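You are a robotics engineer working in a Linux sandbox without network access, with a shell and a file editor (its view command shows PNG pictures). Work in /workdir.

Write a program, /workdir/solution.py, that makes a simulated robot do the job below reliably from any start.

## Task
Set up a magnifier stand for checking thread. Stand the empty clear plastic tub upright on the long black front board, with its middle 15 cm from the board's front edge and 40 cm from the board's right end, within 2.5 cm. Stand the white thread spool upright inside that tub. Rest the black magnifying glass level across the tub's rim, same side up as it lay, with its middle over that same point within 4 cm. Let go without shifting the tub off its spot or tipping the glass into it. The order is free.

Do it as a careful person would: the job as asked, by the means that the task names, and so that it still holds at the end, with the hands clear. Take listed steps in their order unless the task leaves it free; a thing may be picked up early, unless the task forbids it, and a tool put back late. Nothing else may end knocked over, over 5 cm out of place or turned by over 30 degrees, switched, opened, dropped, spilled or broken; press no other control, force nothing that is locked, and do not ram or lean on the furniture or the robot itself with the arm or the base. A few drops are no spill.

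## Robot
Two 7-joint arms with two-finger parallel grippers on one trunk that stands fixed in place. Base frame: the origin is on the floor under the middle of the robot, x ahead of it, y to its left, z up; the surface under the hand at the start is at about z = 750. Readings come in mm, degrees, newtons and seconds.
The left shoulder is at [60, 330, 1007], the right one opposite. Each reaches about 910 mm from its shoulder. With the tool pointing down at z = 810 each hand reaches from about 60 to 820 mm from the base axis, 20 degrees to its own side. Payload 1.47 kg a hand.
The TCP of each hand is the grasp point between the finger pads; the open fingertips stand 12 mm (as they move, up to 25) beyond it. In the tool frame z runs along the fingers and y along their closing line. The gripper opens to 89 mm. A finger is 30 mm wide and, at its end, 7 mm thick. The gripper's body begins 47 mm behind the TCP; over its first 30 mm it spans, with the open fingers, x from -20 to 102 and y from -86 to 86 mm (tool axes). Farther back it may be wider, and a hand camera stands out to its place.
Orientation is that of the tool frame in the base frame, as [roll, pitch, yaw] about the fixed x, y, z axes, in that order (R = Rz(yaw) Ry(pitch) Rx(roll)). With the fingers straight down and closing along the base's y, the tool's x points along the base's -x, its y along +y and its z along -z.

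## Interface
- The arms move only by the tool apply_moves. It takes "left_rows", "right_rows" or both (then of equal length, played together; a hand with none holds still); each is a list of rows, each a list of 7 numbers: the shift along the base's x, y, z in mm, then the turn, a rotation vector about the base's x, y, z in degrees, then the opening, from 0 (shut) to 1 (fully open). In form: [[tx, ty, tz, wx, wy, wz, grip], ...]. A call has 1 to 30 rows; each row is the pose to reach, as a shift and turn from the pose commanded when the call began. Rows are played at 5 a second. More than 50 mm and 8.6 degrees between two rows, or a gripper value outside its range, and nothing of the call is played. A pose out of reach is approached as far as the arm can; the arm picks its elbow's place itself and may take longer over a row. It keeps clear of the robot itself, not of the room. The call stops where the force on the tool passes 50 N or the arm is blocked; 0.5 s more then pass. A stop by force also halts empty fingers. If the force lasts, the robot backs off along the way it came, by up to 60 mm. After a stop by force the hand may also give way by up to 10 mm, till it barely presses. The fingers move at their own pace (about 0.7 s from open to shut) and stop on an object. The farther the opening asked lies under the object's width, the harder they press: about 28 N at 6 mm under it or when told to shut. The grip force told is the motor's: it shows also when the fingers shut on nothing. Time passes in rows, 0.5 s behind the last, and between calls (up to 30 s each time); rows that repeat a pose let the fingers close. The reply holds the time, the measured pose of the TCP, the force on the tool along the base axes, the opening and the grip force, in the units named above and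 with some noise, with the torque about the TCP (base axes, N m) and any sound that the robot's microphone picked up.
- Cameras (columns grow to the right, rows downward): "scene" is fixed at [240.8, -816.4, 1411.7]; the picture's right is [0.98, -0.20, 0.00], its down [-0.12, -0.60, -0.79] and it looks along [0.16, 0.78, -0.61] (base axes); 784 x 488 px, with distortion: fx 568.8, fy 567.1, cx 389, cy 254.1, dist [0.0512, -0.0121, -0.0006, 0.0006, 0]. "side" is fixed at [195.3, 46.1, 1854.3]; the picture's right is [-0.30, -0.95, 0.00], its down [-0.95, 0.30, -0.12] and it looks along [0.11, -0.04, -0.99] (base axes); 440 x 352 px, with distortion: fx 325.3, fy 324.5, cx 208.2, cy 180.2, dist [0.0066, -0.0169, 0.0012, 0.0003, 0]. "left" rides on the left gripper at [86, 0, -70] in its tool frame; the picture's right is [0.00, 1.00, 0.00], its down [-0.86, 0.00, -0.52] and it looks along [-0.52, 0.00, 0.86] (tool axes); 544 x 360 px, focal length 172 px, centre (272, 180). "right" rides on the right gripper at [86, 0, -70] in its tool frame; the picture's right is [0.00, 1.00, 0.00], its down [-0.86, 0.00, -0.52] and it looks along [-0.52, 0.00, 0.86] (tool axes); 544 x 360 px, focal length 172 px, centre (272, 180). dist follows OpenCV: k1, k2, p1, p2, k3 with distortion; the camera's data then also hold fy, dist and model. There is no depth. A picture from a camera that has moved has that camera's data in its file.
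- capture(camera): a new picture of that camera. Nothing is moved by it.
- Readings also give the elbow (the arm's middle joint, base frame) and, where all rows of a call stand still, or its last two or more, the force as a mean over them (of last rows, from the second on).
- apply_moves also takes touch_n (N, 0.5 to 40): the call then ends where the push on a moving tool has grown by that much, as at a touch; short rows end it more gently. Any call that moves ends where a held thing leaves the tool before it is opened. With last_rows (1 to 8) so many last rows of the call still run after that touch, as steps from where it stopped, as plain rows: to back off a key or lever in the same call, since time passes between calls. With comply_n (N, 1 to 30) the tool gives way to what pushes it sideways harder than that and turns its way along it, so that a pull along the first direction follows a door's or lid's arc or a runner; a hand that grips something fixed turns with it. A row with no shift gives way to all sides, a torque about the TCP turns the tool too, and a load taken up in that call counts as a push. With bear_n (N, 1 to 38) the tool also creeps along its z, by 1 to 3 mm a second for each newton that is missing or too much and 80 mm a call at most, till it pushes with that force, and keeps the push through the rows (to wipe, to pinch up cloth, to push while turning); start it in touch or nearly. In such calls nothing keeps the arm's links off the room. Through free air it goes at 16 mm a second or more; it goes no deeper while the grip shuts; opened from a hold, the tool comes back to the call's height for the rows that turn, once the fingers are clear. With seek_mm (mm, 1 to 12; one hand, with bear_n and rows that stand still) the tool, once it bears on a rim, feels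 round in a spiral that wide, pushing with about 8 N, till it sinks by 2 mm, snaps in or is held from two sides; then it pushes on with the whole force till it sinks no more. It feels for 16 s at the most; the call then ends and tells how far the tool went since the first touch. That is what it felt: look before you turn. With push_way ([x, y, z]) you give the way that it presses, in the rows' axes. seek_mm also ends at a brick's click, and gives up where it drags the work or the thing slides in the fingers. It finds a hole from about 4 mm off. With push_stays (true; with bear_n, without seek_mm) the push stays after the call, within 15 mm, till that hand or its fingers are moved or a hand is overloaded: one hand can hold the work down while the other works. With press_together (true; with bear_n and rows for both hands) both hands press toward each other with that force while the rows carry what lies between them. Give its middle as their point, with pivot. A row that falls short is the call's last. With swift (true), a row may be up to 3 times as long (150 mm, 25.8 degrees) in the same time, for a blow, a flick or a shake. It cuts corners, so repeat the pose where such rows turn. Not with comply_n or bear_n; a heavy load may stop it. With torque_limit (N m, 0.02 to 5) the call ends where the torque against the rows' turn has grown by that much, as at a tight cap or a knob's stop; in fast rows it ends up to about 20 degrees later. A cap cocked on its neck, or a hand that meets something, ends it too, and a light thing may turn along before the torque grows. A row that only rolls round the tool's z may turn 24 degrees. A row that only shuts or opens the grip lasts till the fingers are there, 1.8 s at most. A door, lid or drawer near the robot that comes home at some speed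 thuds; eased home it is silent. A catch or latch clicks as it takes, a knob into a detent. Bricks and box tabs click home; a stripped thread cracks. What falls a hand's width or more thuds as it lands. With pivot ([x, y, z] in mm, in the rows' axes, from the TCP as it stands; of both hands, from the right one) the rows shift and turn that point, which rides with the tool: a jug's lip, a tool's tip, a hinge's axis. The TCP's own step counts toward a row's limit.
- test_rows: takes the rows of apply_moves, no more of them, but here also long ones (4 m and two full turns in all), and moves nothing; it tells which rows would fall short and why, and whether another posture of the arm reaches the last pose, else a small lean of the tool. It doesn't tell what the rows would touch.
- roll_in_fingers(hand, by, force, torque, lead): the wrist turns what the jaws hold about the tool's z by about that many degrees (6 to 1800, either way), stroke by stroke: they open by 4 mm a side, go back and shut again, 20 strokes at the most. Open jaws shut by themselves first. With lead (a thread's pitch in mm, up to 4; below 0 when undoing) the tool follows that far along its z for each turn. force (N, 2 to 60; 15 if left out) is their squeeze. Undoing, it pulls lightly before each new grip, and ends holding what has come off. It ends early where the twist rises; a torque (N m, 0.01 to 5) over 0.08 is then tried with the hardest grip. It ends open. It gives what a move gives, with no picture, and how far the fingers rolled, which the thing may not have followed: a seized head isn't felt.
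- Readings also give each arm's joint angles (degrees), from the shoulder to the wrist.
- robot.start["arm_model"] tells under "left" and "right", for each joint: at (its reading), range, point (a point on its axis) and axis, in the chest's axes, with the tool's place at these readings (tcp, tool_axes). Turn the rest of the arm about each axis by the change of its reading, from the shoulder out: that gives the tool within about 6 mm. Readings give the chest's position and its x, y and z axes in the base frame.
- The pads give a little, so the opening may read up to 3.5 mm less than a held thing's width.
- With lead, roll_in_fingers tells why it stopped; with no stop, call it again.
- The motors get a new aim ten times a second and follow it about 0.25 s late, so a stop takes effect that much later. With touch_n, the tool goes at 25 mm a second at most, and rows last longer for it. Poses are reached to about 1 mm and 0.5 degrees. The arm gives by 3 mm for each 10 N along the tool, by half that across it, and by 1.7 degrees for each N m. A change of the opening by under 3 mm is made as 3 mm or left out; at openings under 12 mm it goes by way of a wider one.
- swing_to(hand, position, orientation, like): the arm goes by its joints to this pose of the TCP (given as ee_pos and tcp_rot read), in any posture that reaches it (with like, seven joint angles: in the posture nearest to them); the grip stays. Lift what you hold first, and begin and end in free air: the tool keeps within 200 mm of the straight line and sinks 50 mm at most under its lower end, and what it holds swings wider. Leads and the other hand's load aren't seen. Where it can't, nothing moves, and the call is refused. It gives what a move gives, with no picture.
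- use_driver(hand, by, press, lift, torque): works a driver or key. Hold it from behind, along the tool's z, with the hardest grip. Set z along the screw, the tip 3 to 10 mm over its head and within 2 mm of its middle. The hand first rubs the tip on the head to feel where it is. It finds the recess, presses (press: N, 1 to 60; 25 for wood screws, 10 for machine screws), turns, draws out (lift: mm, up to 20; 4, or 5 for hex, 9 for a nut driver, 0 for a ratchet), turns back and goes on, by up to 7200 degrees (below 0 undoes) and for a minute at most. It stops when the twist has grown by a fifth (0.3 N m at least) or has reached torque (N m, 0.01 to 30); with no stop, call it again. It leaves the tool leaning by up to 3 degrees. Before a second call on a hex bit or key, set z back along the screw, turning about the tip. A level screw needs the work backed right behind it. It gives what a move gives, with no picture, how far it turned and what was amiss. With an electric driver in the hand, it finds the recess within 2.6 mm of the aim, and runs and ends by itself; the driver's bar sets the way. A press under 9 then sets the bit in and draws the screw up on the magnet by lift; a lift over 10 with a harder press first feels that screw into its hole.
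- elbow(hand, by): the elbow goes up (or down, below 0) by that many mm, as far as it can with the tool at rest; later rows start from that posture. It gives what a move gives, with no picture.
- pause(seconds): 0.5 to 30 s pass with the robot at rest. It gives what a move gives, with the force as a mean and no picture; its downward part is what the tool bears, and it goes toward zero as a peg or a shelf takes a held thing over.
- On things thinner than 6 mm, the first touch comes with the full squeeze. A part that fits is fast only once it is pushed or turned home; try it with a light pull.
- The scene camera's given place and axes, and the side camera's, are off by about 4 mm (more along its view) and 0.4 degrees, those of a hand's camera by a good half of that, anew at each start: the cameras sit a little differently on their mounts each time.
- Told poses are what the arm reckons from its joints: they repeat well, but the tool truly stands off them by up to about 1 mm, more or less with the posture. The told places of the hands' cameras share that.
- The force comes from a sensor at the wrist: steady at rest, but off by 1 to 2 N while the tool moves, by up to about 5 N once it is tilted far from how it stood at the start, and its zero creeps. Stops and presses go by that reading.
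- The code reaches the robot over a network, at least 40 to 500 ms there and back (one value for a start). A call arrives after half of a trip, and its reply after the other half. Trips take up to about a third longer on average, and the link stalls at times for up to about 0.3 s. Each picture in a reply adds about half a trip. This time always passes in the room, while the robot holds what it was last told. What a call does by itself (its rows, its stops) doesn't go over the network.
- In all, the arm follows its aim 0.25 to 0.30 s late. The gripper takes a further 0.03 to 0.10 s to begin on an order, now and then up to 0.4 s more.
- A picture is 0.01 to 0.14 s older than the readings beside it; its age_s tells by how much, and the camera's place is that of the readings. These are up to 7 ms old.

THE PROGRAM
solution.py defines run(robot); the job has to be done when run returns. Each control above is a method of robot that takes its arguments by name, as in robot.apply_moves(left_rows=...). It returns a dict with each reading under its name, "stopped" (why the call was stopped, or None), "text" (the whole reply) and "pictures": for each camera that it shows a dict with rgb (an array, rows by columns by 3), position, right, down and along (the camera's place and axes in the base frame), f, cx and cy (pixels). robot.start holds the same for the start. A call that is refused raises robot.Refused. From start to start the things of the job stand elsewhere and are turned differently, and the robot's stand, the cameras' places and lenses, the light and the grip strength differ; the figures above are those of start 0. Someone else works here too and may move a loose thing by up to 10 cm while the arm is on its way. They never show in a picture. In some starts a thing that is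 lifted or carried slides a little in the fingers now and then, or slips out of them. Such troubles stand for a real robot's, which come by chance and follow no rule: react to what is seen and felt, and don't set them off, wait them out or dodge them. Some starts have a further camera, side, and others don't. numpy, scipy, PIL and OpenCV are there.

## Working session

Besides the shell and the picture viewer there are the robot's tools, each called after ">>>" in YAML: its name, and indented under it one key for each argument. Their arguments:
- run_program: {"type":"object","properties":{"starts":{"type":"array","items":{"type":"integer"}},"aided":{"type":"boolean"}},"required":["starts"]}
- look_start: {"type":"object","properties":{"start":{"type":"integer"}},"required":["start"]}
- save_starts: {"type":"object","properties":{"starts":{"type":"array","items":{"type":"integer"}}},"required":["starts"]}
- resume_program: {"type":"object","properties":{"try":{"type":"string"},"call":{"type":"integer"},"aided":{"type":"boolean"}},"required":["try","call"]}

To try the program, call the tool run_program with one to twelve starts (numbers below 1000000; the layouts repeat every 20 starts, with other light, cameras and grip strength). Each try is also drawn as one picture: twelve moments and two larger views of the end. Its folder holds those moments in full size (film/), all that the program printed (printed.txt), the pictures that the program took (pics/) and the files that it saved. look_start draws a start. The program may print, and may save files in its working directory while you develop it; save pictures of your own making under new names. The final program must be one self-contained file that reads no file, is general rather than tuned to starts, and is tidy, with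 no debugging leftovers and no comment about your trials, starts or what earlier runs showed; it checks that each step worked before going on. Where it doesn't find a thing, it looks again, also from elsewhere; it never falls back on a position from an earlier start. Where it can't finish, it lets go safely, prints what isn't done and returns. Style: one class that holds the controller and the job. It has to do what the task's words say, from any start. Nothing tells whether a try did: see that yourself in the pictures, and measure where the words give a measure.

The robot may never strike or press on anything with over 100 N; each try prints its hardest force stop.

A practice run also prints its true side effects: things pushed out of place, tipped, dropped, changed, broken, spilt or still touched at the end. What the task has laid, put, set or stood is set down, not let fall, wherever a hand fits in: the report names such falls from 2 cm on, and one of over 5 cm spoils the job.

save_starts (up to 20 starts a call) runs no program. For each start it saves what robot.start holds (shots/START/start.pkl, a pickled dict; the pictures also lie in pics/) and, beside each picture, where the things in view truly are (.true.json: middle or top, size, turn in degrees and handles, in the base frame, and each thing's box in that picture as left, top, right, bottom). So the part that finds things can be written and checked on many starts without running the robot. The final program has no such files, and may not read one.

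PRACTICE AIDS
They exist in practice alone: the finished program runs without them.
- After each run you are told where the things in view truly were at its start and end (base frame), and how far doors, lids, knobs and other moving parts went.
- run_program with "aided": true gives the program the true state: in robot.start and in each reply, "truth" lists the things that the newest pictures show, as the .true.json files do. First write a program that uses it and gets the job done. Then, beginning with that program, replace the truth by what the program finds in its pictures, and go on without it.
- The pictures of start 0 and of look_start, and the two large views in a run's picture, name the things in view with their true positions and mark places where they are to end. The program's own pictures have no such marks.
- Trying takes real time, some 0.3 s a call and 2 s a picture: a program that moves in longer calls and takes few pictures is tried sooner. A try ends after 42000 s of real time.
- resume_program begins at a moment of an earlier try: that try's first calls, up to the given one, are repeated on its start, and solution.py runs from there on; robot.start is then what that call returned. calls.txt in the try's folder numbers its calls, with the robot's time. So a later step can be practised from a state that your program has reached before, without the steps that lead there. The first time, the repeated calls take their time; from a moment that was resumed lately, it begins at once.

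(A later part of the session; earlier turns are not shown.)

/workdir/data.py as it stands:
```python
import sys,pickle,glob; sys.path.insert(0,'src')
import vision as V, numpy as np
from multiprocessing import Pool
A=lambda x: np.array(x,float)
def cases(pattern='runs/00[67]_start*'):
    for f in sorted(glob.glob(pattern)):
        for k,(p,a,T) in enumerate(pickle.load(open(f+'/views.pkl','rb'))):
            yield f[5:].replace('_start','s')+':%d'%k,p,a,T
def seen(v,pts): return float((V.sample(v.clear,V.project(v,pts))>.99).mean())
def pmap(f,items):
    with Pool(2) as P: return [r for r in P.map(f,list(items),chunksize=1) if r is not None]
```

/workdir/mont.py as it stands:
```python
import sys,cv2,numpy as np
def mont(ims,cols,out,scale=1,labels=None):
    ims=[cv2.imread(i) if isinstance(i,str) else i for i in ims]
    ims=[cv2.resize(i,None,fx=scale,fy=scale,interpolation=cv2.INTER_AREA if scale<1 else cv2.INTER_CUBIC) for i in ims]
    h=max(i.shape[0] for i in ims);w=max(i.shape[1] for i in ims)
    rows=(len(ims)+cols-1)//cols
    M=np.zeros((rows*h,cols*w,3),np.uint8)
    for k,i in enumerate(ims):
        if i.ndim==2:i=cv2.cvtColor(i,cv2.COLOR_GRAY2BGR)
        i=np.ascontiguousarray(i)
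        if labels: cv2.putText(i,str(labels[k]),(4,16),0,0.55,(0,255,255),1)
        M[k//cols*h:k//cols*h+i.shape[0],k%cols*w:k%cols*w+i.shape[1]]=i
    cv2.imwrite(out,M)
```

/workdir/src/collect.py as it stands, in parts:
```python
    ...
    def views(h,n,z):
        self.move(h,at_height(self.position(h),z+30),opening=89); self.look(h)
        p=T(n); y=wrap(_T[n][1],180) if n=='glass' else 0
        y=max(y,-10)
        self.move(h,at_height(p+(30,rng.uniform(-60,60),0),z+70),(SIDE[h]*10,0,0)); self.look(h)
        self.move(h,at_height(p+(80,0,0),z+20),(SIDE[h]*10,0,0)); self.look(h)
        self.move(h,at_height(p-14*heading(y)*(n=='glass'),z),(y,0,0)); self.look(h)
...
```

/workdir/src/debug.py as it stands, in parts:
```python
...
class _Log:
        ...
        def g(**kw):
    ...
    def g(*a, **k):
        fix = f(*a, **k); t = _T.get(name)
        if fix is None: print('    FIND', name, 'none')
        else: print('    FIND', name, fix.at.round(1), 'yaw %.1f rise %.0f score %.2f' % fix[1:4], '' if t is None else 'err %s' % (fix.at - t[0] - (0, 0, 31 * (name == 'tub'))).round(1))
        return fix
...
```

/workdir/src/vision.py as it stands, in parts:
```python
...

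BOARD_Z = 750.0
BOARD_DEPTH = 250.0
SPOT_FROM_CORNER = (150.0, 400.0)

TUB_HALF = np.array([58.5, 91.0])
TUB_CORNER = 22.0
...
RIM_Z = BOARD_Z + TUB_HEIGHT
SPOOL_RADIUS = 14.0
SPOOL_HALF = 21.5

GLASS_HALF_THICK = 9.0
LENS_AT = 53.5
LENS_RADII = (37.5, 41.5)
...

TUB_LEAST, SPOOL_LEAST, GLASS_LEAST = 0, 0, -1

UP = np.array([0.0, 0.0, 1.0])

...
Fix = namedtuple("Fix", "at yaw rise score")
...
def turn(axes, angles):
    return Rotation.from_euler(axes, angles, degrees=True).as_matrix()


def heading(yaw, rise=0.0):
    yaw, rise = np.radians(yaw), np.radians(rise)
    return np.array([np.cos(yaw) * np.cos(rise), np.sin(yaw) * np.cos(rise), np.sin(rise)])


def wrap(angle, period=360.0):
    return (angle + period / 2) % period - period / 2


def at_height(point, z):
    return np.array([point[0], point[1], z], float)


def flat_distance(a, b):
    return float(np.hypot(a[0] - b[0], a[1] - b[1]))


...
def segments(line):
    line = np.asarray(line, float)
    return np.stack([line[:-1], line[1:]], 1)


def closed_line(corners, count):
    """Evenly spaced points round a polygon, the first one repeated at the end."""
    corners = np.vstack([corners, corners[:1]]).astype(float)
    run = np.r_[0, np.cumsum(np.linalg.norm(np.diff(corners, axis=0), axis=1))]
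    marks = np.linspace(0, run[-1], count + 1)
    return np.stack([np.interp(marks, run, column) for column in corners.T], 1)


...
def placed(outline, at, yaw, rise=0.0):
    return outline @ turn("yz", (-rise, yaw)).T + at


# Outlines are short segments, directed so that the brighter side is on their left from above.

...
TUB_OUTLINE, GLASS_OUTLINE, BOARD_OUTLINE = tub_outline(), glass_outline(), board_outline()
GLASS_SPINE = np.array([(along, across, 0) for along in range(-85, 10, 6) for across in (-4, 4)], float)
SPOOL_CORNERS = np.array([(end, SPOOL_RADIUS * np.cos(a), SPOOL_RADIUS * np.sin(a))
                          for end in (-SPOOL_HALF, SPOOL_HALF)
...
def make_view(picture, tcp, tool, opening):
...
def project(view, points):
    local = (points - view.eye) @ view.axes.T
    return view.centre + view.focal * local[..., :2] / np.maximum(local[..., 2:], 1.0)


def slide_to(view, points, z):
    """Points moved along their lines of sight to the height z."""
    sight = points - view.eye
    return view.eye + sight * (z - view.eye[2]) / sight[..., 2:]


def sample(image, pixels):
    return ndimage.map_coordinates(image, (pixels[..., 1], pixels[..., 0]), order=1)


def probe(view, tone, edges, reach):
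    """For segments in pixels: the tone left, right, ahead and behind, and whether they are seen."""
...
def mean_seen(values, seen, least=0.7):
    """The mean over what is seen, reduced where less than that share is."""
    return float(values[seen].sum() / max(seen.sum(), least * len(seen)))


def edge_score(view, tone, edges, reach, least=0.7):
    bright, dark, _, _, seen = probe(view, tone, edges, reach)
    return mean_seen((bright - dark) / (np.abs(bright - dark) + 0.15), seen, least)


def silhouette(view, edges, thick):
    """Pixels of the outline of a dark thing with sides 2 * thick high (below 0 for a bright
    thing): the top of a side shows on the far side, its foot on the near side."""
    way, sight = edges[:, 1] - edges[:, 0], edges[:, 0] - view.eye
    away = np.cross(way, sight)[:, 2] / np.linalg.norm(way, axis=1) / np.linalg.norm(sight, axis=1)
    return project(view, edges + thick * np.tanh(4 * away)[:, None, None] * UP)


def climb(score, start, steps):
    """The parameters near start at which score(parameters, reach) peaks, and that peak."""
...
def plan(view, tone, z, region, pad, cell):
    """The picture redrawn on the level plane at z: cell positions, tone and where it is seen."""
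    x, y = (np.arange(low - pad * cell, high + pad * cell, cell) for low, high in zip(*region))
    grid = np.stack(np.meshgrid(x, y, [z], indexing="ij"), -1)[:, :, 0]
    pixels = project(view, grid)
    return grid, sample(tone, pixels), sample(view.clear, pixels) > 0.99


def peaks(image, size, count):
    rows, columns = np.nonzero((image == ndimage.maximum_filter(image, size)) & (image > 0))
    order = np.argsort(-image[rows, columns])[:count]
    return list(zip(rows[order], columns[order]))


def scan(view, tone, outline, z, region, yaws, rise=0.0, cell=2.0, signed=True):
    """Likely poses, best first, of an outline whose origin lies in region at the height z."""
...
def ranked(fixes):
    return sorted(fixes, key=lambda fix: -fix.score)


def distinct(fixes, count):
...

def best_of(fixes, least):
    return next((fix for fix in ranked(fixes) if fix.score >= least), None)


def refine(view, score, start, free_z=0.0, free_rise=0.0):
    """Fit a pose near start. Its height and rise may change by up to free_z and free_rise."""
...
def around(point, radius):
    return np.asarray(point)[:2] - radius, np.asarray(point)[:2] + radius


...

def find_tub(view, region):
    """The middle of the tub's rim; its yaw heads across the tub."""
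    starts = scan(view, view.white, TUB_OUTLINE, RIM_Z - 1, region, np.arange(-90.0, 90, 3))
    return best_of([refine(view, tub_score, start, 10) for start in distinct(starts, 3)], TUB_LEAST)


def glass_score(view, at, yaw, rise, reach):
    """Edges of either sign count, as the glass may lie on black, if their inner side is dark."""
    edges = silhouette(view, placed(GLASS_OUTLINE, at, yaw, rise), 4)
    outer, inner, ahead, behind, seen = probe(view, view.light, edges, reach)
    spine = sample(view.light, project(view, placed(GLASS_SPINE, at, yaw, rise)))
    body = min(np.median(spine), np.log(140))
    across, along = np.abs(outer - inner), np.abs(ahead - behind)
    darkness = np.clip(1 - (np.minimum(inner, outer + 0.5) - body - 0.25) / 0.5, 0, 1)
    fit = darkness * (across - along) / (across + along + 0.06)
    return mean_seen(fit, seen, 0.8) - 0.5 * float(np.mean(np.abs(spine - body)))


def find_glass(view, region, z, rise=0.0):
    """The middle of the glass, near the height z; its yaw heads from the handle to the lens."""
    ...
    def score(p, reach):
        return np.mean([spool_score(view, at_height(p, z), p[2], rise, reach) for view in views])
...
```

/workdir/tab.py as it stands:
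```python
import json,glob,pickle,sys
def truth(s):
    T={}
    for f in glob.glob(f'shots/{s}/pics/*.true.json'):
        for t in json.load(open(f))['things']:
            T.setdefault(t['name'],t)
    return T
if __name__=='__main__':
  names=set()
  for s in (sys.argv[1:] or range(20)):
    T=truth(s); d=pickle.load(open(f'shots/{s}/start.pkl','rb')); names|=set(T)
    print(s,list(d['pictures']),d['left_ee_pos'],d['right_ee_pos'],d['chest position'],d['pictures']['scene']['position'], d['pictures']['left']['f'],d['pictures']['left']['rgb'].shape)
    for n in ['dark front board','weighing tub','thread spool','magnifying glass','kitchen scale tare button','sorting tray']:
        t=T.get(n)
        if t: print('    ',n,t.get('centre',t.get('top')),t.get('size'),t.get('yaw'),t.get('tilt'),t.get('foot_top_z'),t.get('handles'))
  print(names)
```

```bash
cd /workdir; cat > t1.py <<'EOF'
from data import *
from vision import *
from mont import mont
want=['006s13:1','006s13:2','006s13:3','007s3:34','007s7:27','007s4:26']
ims=[]
for n,p,a,T in cases():
    if n not in want: continue
    v=make_view(p,*a); t=A(T['tub'][0])+(0,0,32)
    im=cv2.resize(np.ascontiguousarray(p['rgb'][:,:,::-1]),None,fx=3,fy=3,interpolation=cv2.INTER_CUBIC)
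    px=silhouette(v,placed(TUB_OUTLINE,t,T['tub'][1]),-2).mean(1)
    for q in px[::2]: cv2.circle(im,tuple(np.round((q+0.5)*3-0.5).astype(int)),1,(0,0,255),-1)
    c=np.round(px.mean(0)*3).astype(int); im=cv2.copyMakeBorder(im,400,400,400,400,0)
    ims.append(im[c[1]+400-210:c[1]+400+210,c[0]+400-330:c[0]+400+330])
mont(ims,2,'v/a.png',1,want)
EOF
python t1.py
```

```text
(no output)
```

View /workdir/v/a.png

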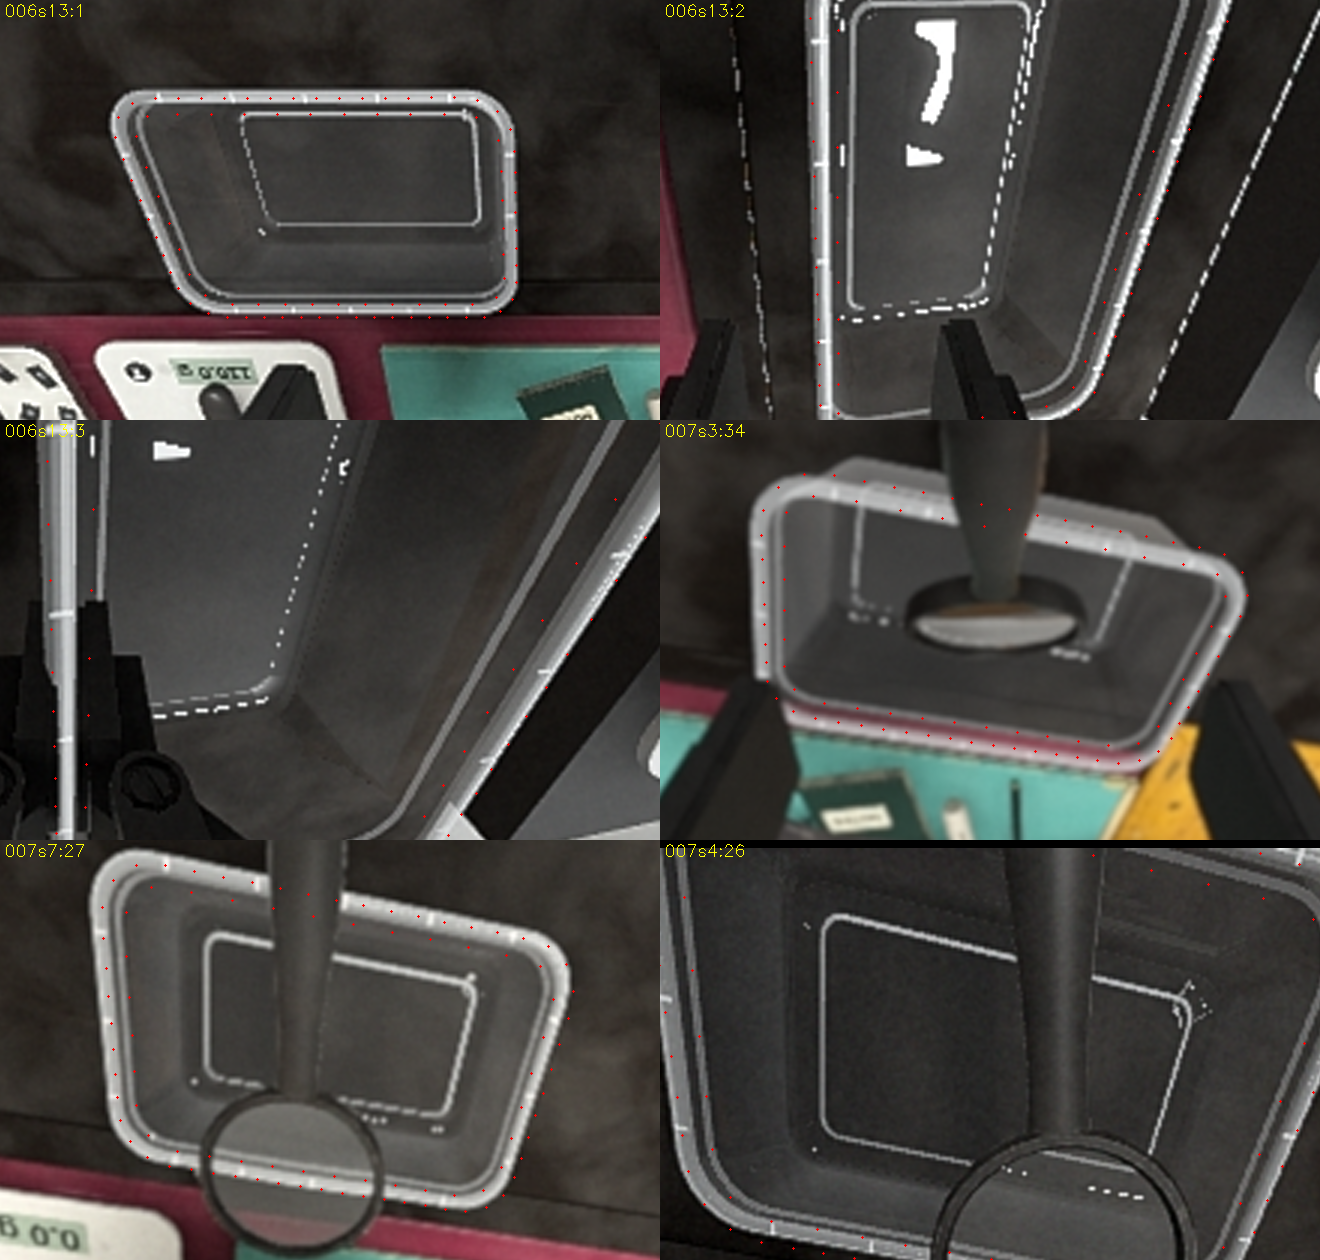

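```bash
cd /workdir; python - <<'EOF'
import re
s=open('src/vision.py').read()
s=s.replace('''    starts = scan(view, view.white, TUB_OUTLINE, RIM_Z - 1, region, np.arange(-90.0, 90, 3))
    return best_of([refine(view, tub_score, start, 10) for start in distinct(starts, 3)], TUB_LEAST)
''','''    yaws = np.arange(-90.0, 90, 3)
    fix = best_of([refine(view, tub_score, start, 10) for z in (RIM_Z - 2, RIM_Z + 2, RIM_Z + 6)
                   for start in distinct(scan(view, view.white, TUB_OUTLINE, z, region, yaws), 2)], least)
    return fix and fix._replace(at=slide_to(view, fix.at, RIM_Z))
''').replace("def find_tub(view, region):","def find_tub(view, region, least=0.55):")
s=s.replace('''    return mean_seen(fit, seen, 0.8) - 0.5 * float(np.mean(np.abs(spine - body)))
''','''    parts = [mean_seen(fit[part], seen[part]) for part in (GLASS_HANDLE, ~GLASS_HANDLE)]
    return 0.65 * min(parts) + 0.35 * max(parts) - 0.5 * float(np.mean(np.abs(spine - body)))
''')
s=s.replace("GLASS_SPINE =","GLASS_HANDLE = GLASS_OUTLINE[:, 0, 0] < LENS_AT - LENS_RADII[1] - 1\nGLASS_SPINE =")
open('src/vision.py','w').write(s)
EOF
cat > offt.py <<'EOF'
from data import *
from vision import *
def one(c):
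    n,p,a,T=c
    if 'tub' not in T: return
    v=make_view(p,*a); t=A(T['tub'][0])+(0,0,32); b=A(T['board'][0])
    if t[2]>822 or flat_distance(t,v.eye)>300: return
    s=seen(v,placed(TUB_OUTLINE,t,T['tub'][1]).mean(1))
    if s<0.55: return
    f=find_tub(v,(b[:2]+0,b[:2]+(300,1100)),0)
    return n,s,f.score,flat_distance(f.at,t),wrap(f.yaw-T['tub'][1],180)
R=pmap(one,cases(*sys.argv[1:])); M=A([r[1:] for r in R])
print(len(R),M[:,1].mean(),np.percentile(M[:,2],(50,90,100)),np.abs(M[:,3]).max())
for r in R:
    if r[2]<0.6 or r[3]>7: print(r[0],np.round(r[1:],2))
EOF
cat > offg.py <<'EOF'
from data import *
from vision import *
def one(c):
    n,p,a,T=c
    if 'glass' not in T: return
    v=make_view(p,*a); g=A(T['glass'][0]); y=T['glass'][1]; tilt=T['glass'][2]
    if flat_distance(g,v.eye)>300 or a[2]<30: return
    rise=-33 if tilt>20 else 0
    E=placed(GLASS_OUTLINE,g,y,rise).mean(1); sh,sr=seen(v,E[GLASS_HANDLE]),seen(v,E[~GLASS_HANDLE])
    z=g[2] if g[2]>800 else 766
    fx=find_glass(v,around(g+(20,-20,0),90),z,rise)
    fo=[find_glass(v,around(g+(0,d,0),80),z,rise) for d in (-170,170)]
    alt=find_glass(v,around(g,60),813 if not rise else 825,-33-rise).score if g[2]>800 else 0
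    e=fx.at-g
    return n,g[2],v.eye[2]-g[2],sh,sr,np.hypot(*e[:2]),e[2],wrap(fx.yaw-y),fx.rise-rise,fx.score,max(f.score if f else 0 for f in fo),alt,rise
R=pmap(one,cases(*sys.argv[1:])); pickle.dump(R,open('v/offg.pkl','wb'))
M=A([r[1:] for r in R]); names=[r[0] for r in R]
for name,sel in (('board',M[:,0]<765),('scale',(M[:,0]>765)&(M[:,0]<790)),('rim',(M[:,0]>790)&(M[:,11]==0)),('tipped',M[:,11]<0)):
    vis=sel&(M[:,2]>.6)&(M[:,3]>.6); bad=(M[:,4]>10)|(np.abs(M[:,6])>6)
    pc=lambda c,s=vis&~bad: np.percentile(M[s,c],(0,10,50,90,100)).round(2)
    print(name,sel.sum(),'visible',vis.sum(),'score',pc(8),'dz',pc(5),'drise',pc(7),'false',pc(9,sel),'alt',pc(10,sel))
    for i in np.nonzero(sel&bad&(vis|(M[:,8]>.28)))[0]: print('   BAD',names[i],M[i,:9].round(2).tolist())
EOF
export OMP_NUM_THREADS=1; python offt.py; python offg.py
```

```text
72 0.7015193128891465 [3.69663348 5.49538668 8.08320463] 1.2688789865606367
006s13:3 [ 0.62  0.59  3.07 -0.19]
006s13:6 [0.63 0.56 8.08 0.33]
006s2:3 [ 0.56  0.57  5.28 -0.37]
007s10:28 [ 0.77  0.56  5.52 -0.28]
007s25:28 [ 0.69  0.55  0.51 -0.85]
007s3:30 [ 0.77  0.58  3.38 -0.13]
007s4:30 [ 0.8   0.56  5.54 -0.28]
007s7:30 [ 0.8   0.49  2.32 -0.73]
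board 24 visible 23 score [0.29 0.33 0.46 0.53 0.54] dz [-3.39  2.33  5.04  7.65 11.17] drise [-4.6  -3.7  -1.31  3.36  4.8 ] false [0.06 0.08 0.17 0.21 0.24] alt [0. 0. 0. 0. 0.]
   BAD 007s3:23 [759.0, 147.6, 1.0, 0.69, 17.35, -3.26, 0.19, -1.77, 0.44]
   BAD 007s4:21 [759.0, 192.2, 0.7, 1.0, 15.75, 13.76, 18.29, -4.76, 0.28]
   BAD 007s7:21 [759.0, 190.5, 0.65, 1.0, 12.17, 1.52, 17.67, 2.85, 0.26]
scale 62 visible 43 score [0.34 0.5  0.6  0.71 0.74] dz [-12.39  -6.85  -0.89   3.74   4.95] drise [-2.05 -0.48  1.16  3.23  4.67] false [0.12 0.18 0.22 0.25 0.29] alt [0. 0. 0. 0. 0.]
   BAD 007s3:12 [772.0, 87.9, 1.0, 0.59, 35.04, -13.81, 2.52, 5.01, 0.35]
   BAD 007s4:12 [772.0, 87.1, 1.0, 0.56, 10.73, -8.21, 2.17, 1.91, 0.37]
   BAD 007s7:12 [772.0, 86.5, 1.0, 0.58, 15.03, -7.29, -0.73, 1.24, 0.35]
rim 32 visible 24 score [0.33 0.37 0.46 0.52 0.56] dz [-11.28  -7.07  -2.77   1.87   4.75] drise [-2.91 -0.67  2.71  3.81  6.1 ] false [0.12 0.14 0.17 0.21 0.24] alt [0.1  0.14 0.2  0.49 0.66]
   BAD 007s10:25 [825.0, 166.3, 0.53, 1.0, 87.48, -5.52, -104.06, 8.46, 0.34]
   BAD 007s25:25 [825.0, 165.5, 0.53, 1.0, 82.26, 0.32, -95.59, 0.3, 0.29]
   BAD 007s3:30 [825.0, 87.9, 1.0, 0.56, 10.49, -4.64, -1.66, 4.99, 0.3]
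   BAD 007s4:30 [825.0, 86.4, 1.0, 0.6, 12.12, -9.93, -2.36, 3.73, 0.29]
   BAD 007s7:25 [825.0, 176.5, 1.0, 1.0, 76.37, -6.42, 84.24, 0.84, 0.42]
tipped 20 visible 15 score [0.29 0.3  0.35 0.38 0.38] dz [-7.   -6.36 -0.56  4.41  7.26] drise [-0.01  0.3   1.53  2.88  3.13] false [0.14 0.16 0.22 0.41 0.58] alt [0.08 0.11 0.15 0.2  0.21]
   BAD 007s3:31 [813.0, 198.3, 1.0, 1.0, 76.78, 15.0, -8.99, -10.0, 0.64]
   BAD 007s7:31 [813.0, 197.9, 1.0, 1.0, 106.33, -0.86, -41.0, -6.37, 0.35]
   BAD 007s7:34 [813.0, 166.7, 1.0, 1.0, 117.24, -11.67, -55.35, 0.46, 0.31]
```

```bash
cd /workdir; cat > t1.py <<'EOF'
from data import *
from vision import *
from mont import mont
want=['007s7:25','007s3:31','007s3:23','007s4:22','007s3:12','007s4:30']
ims=[];L=[]
for n,p,a,T in cases():
    if n not in want: continue
    v=make_view(p,*a); g=A(T['glass'][0]); y=T['glass'][1]; rise=-33 if T['glass'][2]>20 else 0
    z=g[2] if g[2]>800 else 766
    fx=find_glass(v,around(g+(20,-20,0),90),z,rise)
    tr=refine(v,glass_score,Fix(g,y,rise,0),15,10)
    im=cv2.resize(np.ascontiguousarray(p['rgb'][:,:,::-1]),None,fx=2,fy=2,interpolation=cv2.INTER_CUBIC)
    im=(255*(im/255.)**0.7).astype(np.uint8)
    for f,col in ((fx,(0,0,255)),(tr,(0,255,0))):
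        px=silhouette(v,placed(GLASS_OUTLINE,*f[:3]),4).mean(1)
        for q in px[::2]: cv2.circle(im,tuple(np.round((q+0.5)*2-0.5).astype(int)),1,col,-1)
    c=np.round(project(v,g)*2).astype(int); im=cv2.copyMakeBorder(im,400,400,400,400,0)
    ims.append(im[c[1]+400-270:c[1]+400+170,c[0]+400-220:c[0]+400+220]); L.append(n+' %.2f true %.2f dz %.0f'%(fx.score,tr.score,tr.at[2]-g[2]))
mont(ims,3,'v/a.png',1,L)
EOF
python t1.py
```

```text
(no output)
```

View /workdir/v/a.png

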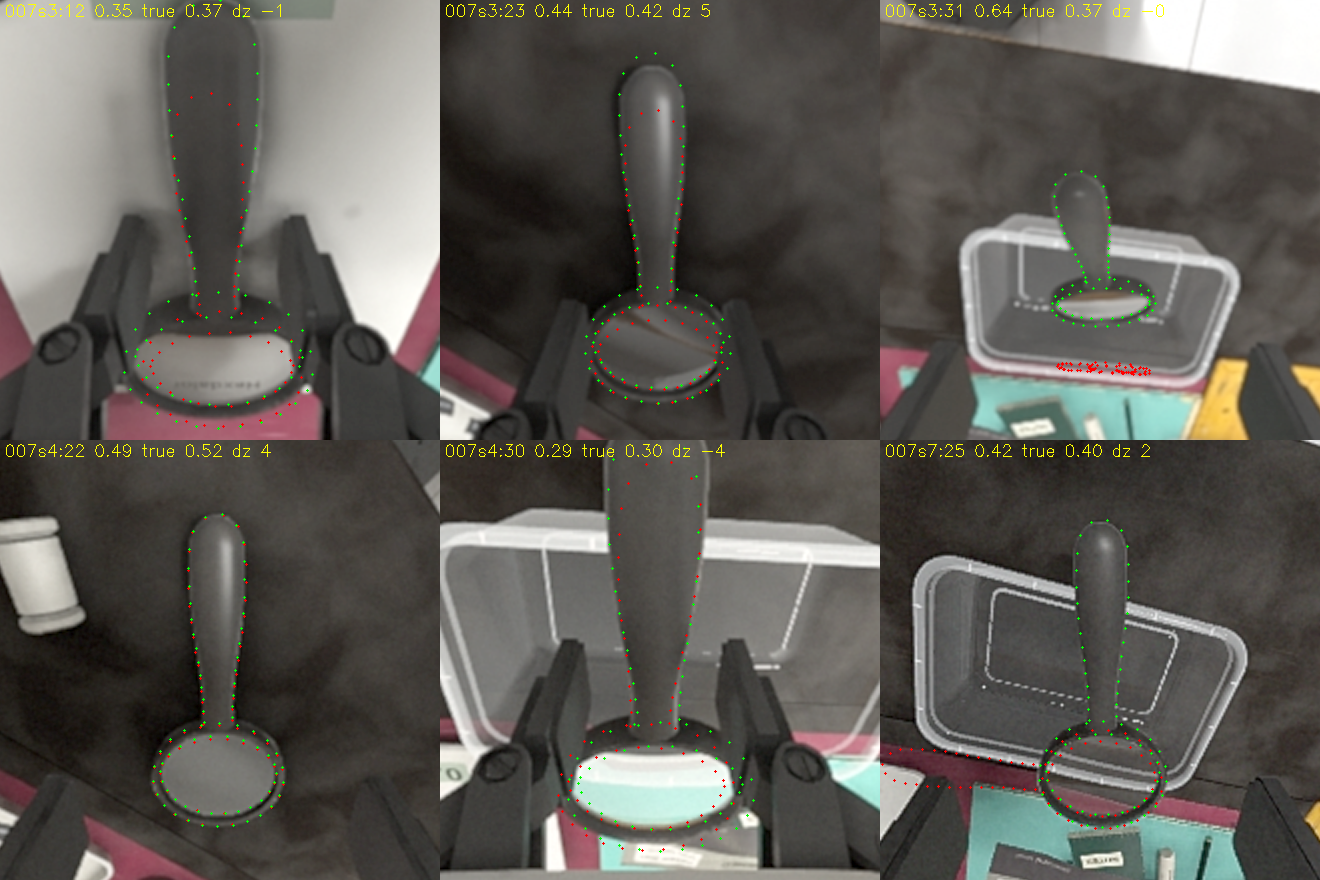

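```bash
cd /workdir; python - <<'EOF'
s=open('src/vision.py').read()
s=s[:s.index('def best_of(')]
s=s.replace("TUB_LEAST, SPOOL_LEAST, GLASS_LEAST = 0, 0, -1\n\n","")
s=s.replace("BOARD_Z = 750.0\n","BOARD_Z = 750.0\nSCALE_Z = 763.0\n")
s=s.replace("GLASS_HALF_THICK = 9.0\n","GLASS_HALF = 95.0\nGLASS_HALF_THICK = 9.0\nGLASS_TIPPED = (813.0, -33.0)  # height and rise with the lens down in the tub\n")
s=s.replace('''# Outlines are short''','''def tub_gap(tub, points):
    """How far these points lie outside the tub's rim, seen from above; below 0 inside it."""
    local = np.abs((points - tub.at) @ turn("z", tub.yaw))[..., :2] - TUB_HALF + TUB_CORNER
    return np.linalg.norm(np.maximum(local, 0), axis=-1) + np.minimum(local.max(-1), 0) - TUB_CORNER


# Outlines are short''')
s=s.replace('''SPOOL_CORNERS =''','''GLASS_PARTS = [np.vstack([GLASS_OUTLINE[part, 0] + side * GLASS_HALF_THICK * UP for side in (-1, 1)])
               for part in (GLASS_HANDLE, ~GLASS_HANDLE)]
SPOOL_CORNERS =''')
s+='''def best_of(fixes, least=-np.inf):
    return next((fix for fix in ranked(filter(None, fixes)) if fix.score >= least), None)


def refine(views, score, start, level=None, free_z=0.0, free_rise=0.0):
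    """Fit a pose near start, its height and rise free by up to free_z and free_rise.

    Pictures tell a height poorly, so the result is put on the known level.
    """
    middle = views[0]._replace(eye=np.mean([view.eye for view in views], 0))

    def pose(p):
        at = slide_to(middle, at_height(p, start.at[2]), start.at[2] + free_z * np.tanh(p[3] / 8))
        return at, p[2], start.rise + free_rise * np.tanh(p[4] / 8)
    p, value = climb(lambda p, reach: np.mean([score(view, *pose(p), reach) for view in views]),
                     (*start.at[:2], start.yaw, 0, 0), (3, 3, 2, 3, 3))
    at, yaw, rise = pose(p)
    return Fix(slide_to(middle, at, level or start.at[2]), yaw, rise, value)


def around(point, radius):
    return np.asarray(point)[:2] - radius, np.asarray(point)[:2] + radius


# ---------------------------------------------------------------- finding things

def board_score(view, at, yaw, rise, reach):
    edges = project(view, placed(BOARD_OUTLINE, at, yaw))
    scores = [edge_score(view, view.light, edge, reach) for edge in np.split(edges, 2)]
    return 0.8 * min(scores) + 0.2 * max(scores)


def find_board(view, region):
    """The board's front right corner; its yaw heads from the front edge to the back."""
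    starts = scan(view, view.light, BOARD_OUTLINE, BOARD_Z, region, np.arange(-20.0, 21), cell=4.0)
    return best_of([refine([view], board_score, start) for start in distinct(starts, 4)], 0.55)


def tub_score(view, at, yaw, rise, reach):
    return edge_score(view, view.white, silhouette(view, placed(TUB_OUTLINE, at, yaw), -2), reach)


def find_tub(views, region, least=0.5):
    """The middle of the tub's rim; its yaw heads across the tub."""
    yaws = np.arange(-90.0, 90, 3)
    starts = [start for view in views for z in (RIM_Z - 2, RIM_Z + 2, RIM_Z + 6)
              for start in distinct(scan(view, view.white, TUB_OUTLINE, z, region, yaws), 2)]
    return best_of([refine(views, tub_score, start, RIM_Z, 10) for start in starts], least)


def glass_score(view, at, yaw, rise, reach):
    """Edges of either sign count, as the glass may lie on black, if their inner side is dark."""
    sight = view.eye - at
    if sight @ heading(yaw, rise + 90) < 0.3 * np.linalg.norm(sight):
        return -1.0
    edges = silhouette(view, placed(GLASS_OUTLINE, at, yaw, rise), 4)
    outer, inner, ahead, behind, seen = probe(view, view.light, edges, reach)
    pixels = project(view, placed(GLASS_SPINE, at, yaw, rise))
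    spine = sample(view.light, pixels)
    body = min(np.median(spine), np.log(140))
    blotches = np.abs(spine - body) + np.maximum(spine - sample(view.white, pixels) - 0.25, 0)
    across, along = np.abs(outer - inner), np.abs(ahead - behind)
    darkness = np.clip(1 - (np.minimum(inner, outer + 0.5) - body - 0.25) / 0.5, 0, 1)
    fit = darkness * (across - along) / (across + along + 0.06)
    parts = [mean_seen(fit[part], seen[part]) for part in (GLASS_HANDLE, ~GLASS_HANDLE)]
    return 0.65 * min(parts) + 0.35 * max(parts) - 0.5 * float(blotches.mean())


def find_glass(views, region, z, rise=0.0, least=0.28):
    """The middle of the glass at the height z; its yaw heads from the handle to the lens."""
    yaws = np.arange(-180.0, 180, 3)
    starts = [start for view in views
              for start in scan(view, view.light, GLASS_OUTLINE, z, region, yaws, rise, signed=False)[:300]]
    starts = ranked(start._replace(score=sum(glass_score(view, *start[:3], 1.8) for view in views))
                    for start in starts)
    return best_of([refine(views, glass_score, start, z, 12, 7) for start in distinct(starts, 5)], least)


def spool_score(view, at, yaw, rise, reach):
    pixels = project(view, placed(SPOOL_CORNERS, at, yaw, rise)).astype(np.float32)
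    hull = cv2.convexHull(pixels, clockwise=True)[:, 0]
    return edge_score(view, view.white, segments(closed_line(hull, 48)), reach, 0.5)


def bright_spots(view, region, count):
    """Places in region with something small and white at the spool's height."""
    pad = 20
    grid, flat, seen = plan(view, view.white, BOARD_Z + 20, region, pad, 2.0)
    weight = seen.astype(np.float32)
    near, wide = (cv2.GaussianBlur(flat * weight, (0, 0), blur)
                  / (cv2.GaussianBlur(weight, (0, 0), blur) + 1e-6) for blur in (4, 10))
    spots = peaks(((near - wide) * seen)[pad:-pad, pad:-pad], 11, count)
    return [grid[i + pad, j + pad] for i, j in spots]


def find_spool(views, region, floor=BOARD_Z, least=0.62):
    """The middle of the spool; its rise is 90 if it stands, and 0 if it lies along its yaw."""
    postures = ((SPOOL_HALF, 90.0, (0.0,)), (SPOOL_RADIUS, 0.0, np.arange(0.0, 180, 15)))
    shifts = [np.array([x, y, 0.0]) for x in (-8, 0, 8) for y in (-8, 0, 8)]
    spots = [(view, spot) for view in views for spot in bright_spots(view, region, 6)]
    fixes = []
    for height, rise, yaws in postures:
        starts = [Fix(slide_to(view, spot, floor + height) + shift, yaw, rise, 0.0)
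                  for view, spot in spots for shift in shifts for yaw in yaws]
        starts = ranked(start._replace(score=sum(spool_score(view, *start[:3], 3.5) for view in views))
                        for start in starts)
        fixes += [refine(views, spool_score, start, free_z=4) for start in distinct(starts, 5)]
    return best_of(fixes, least)
'''
open('src/vision.py','w').write(s)
EOF
cat > offs.py <<'EOF'
from data import *
from vision import *
import time
def one(c):
    n,p,a,T=c
    if 'spool' not in T: return
    v=make_view(p,*a); s=A(T['spool'][0]); tilt=T['spool'][2]; b=A(T['board'][0])
    if flat_distance(s,v.eye)>330 or 20<a[2]<35 or v.eye[2]-s[2]<120: return
    if seen(v,placed(SPOOL_CORNERS,s,0,90))<0.6: return
    lying=tilt>45; floor=754 if 'tub' in T and flat_distance(s,T['tub'][0])<60 else 750
    if 'glass' in T and flat_distance(T['glass'][0],s)<100 and T['glass'][0][2]>800: return
    reg=(np.maximum(s[:2]-250,b[:2]-10),np.minimum(s[:2]+250,b[:2]+(290,1100)))
    t0=time.time(); f=find_spool([v],reg,floor,0)
    return n,v.eye[2]-s[2],flat_distance(s,v.eye),lying,flat_distance(f.at,s),f.score,(f.rise==0)!=lying,time.time()-t0
R=pmap(one,cases(*sys.argv[1:])); M=A([r[1:] for r in R])
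print(len(R),'score',np.percentile(M[:,4],(0,10,50)),'err',np.percentile(M[:,3],(50,90,100)),M[:,6].mean())
for r in R:
    if r[5]<0.75 or r[4]>9 or r[6]: print(r[0],np.round(r[1:],2))
EOF
sed -i 's/find_glass(v,/find_glass([v],/g; s/,z,rise)/,z,rise,-1)/g; s/,-33-rise)/,-33-rise,-1)/; s/z=g\[2\] if g\[2\]>800 else 766/z=g[2]/; s/^    e=fx.at-g/    if not fx: return\n    e=fx.at-g/' offg.py; sed -i 's/find_tub(v,/find_tub([v],/' offt.py
export OMP_NUM_THREADS=1; python offs.py; python offg.py
```

```text
63 score [0.42722877 0.84408668 0.88104184] err [ 2.88734766  6.58329011 12.51989308] 0.5754875228518531
006s13:5 [209.   230.73   0.     2.75   0.71   0.     0.59]
007s25:19 [179.8  137.88   0.    12.52   0.43   0.     0.51]
007s3:0 [299.7  152.36   0.     8.46   0.84   1.     0.53]
007s7:5 [229.3   66.36   0.     6.5    0.55   1.     0.6 ]
board 24 visible 23 score [0.32 0.36 0.46 0.53 0.55] dz [0. 0. 0. 0. 0.] drise [-2.49 -2.08  0.17  3.56  5.7 ] false [0.09 0.13 0.2  0.24 0.29] alt [0. 0. 0. 0. 0.]
   BAD 007s25:22 [759.0, 87.1, 1.0, 0.6, 10.79, 0.0, -0.31, -0.04, 0.37]
   BAD 007s3:24 [759.0, 87.8, 1.0, 0.61, 18.87, 0.0, 0.31, -0.48, 0.39]
   BAD 007s4:21 [759.0, 192.2, 0.7, 1.0, 13.93, 0.0, 14.62, -0.79, 0.33]
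   BAD 007s7:21 [759.0, 190.5, 0.65, 1.0, 14.3, 0.0, 16.16, 2.08, 0.23]
scale 62 visible 43 score [0.37 0.5  0.6  0.71 0.74] dz [0. 0. 0. 0. 0.] drise [-1.87 -0.33  1.42  2.72  4.54] false [0.   0.12 0.17 0.2  0.23] alt [0. 0. 0. 0. 0.]
   BAD 007s3:12 [772.0, 87.9, 1.0, 0.59, 16.61, 0.0, 1.95, 3.99, 0.34]
rim 32 visible 24 score [0.3  0.36 0.45 0.51 0.55] dz [0. 0. 0. 0. 0.] drise [-2.78 -1.51  1.5   3.18  3.9 ] false [0.13 0.14 0.17 0.19 0.21] alt [-0.02  0.04  0.17  0.23  0.24]
   BAD 007s10:25 [825.0, 166.3, 0.53, 1.0, 85.19, 0.0, -99.98, 1.03, 0.33]
   BAD 007s25:25 [825.0, 165.5, 0.53, 1.0, 82.12, 0.0, -95.64, -0.72, 0.29]
tipped 20 visible 15 score [0.24 0.3  0.34 0.37 0.37] dz [0. 0. 0. 0. 0.] drise [-3.76 -0.41  1.92  2.81  4.83] false [0.09 0.1  0.16 0.21 0.27] alt [0.09 0.11 0.16 0.21 0.22]
```

```bash
cd /workdir; python - <<'EOF'
s=open('src/vision.py').read()
s=s.replace("for x in (-8, 0, 8) for y in (-8, 0, 8)]","for x in range(-12, 13, 4) for y in range(-12, 13, 4)]")
s=s.replace("*start[:3], 3.5)","*start[:3], 2.5)").replace("np.arange(0.0, 180, 15)))","np.arange(0.0, 180, 20)))")
open('src/vision.py','w').write(s)
EOF
export OMP_NUM_THREADS=1; python offs.py; python - <<'EOF'
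from tab import truth
import numpy as np
for s in range(20):
    T=truth(s); b=np.array(T['dark front board']['top'])-(125,845,0)
    print(s,b[:2],'tub',(np.array(T['weighing tub']['centre'])-b)[:2],'spool',(np.array(T['thread spool']['centre'])-b)[:2], end=' | ' if s%2==0 else '\n')
EOF
```

```text
63 score [0.71419334 0.84643356 0.8834722 ] err [2.75362842 5.76517404 8.59548333] 0.866166008843316
006s13:5 [209.   230.73   0.     2.7    0.71   0.     1.02]
007s3:0 [299.7  152.36   0.     8.46   0.84   1.     0.81]
0 [ 250. -440.] tub [165. 754.] spool [178.  26.] | 1 [ 200. -440.] tub [179. 773.] spool [247.  86.]
2 [ 300. -490.] tub [132. 698.] spool [244. 252.] | 3 [ 250. -490.] tub [158. 854.] spool [105. 218.]
4 [ 250. -390.] tub [171. 706.] spool [ 49. 134.] | 5 [ 300. -390.] tub [147. 857.] spool [247. 228.]
6 [ 300. -440.] tub [231. 775.] spool [199.  56.] | 7 [ 250. -390.] tub [156. 729.] spool [220. 184.]
8 [ 250. -490.] tub [210. 706.] spool [110. 141.] | 9 [ 200. -490.] tub [185. 730.] spool [ 73. 169.]
10 [ 300. -490.] tub [160. 746.] spool [194. 208.] | 11 [ 250. -440.] tub [172. 621.] spool [ 67. 278.]
12 [ 200. -440.] tub [166. 818.] spool [136.  66.] | 13 [ 250. -490.] tub [172. 671.] spool [ 15. 401.]
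14 [ 200. -440.] tub [169. 746.] spool [110.  70.] | 15 [ 250. -490.] tub [188. 710.] spool [166. 126.]
16 [ 250. -440.] tub [179. 752.] spool [114. 151.] | 17 [ 250. -490.] tub [218. 704.] spool [94. 83.]
18 [ 300. -490.] tub [193. 651.] spool [160. 166.] | 19 [ 250. -490.] tub [145. 833.] spool [136.  55.]
```

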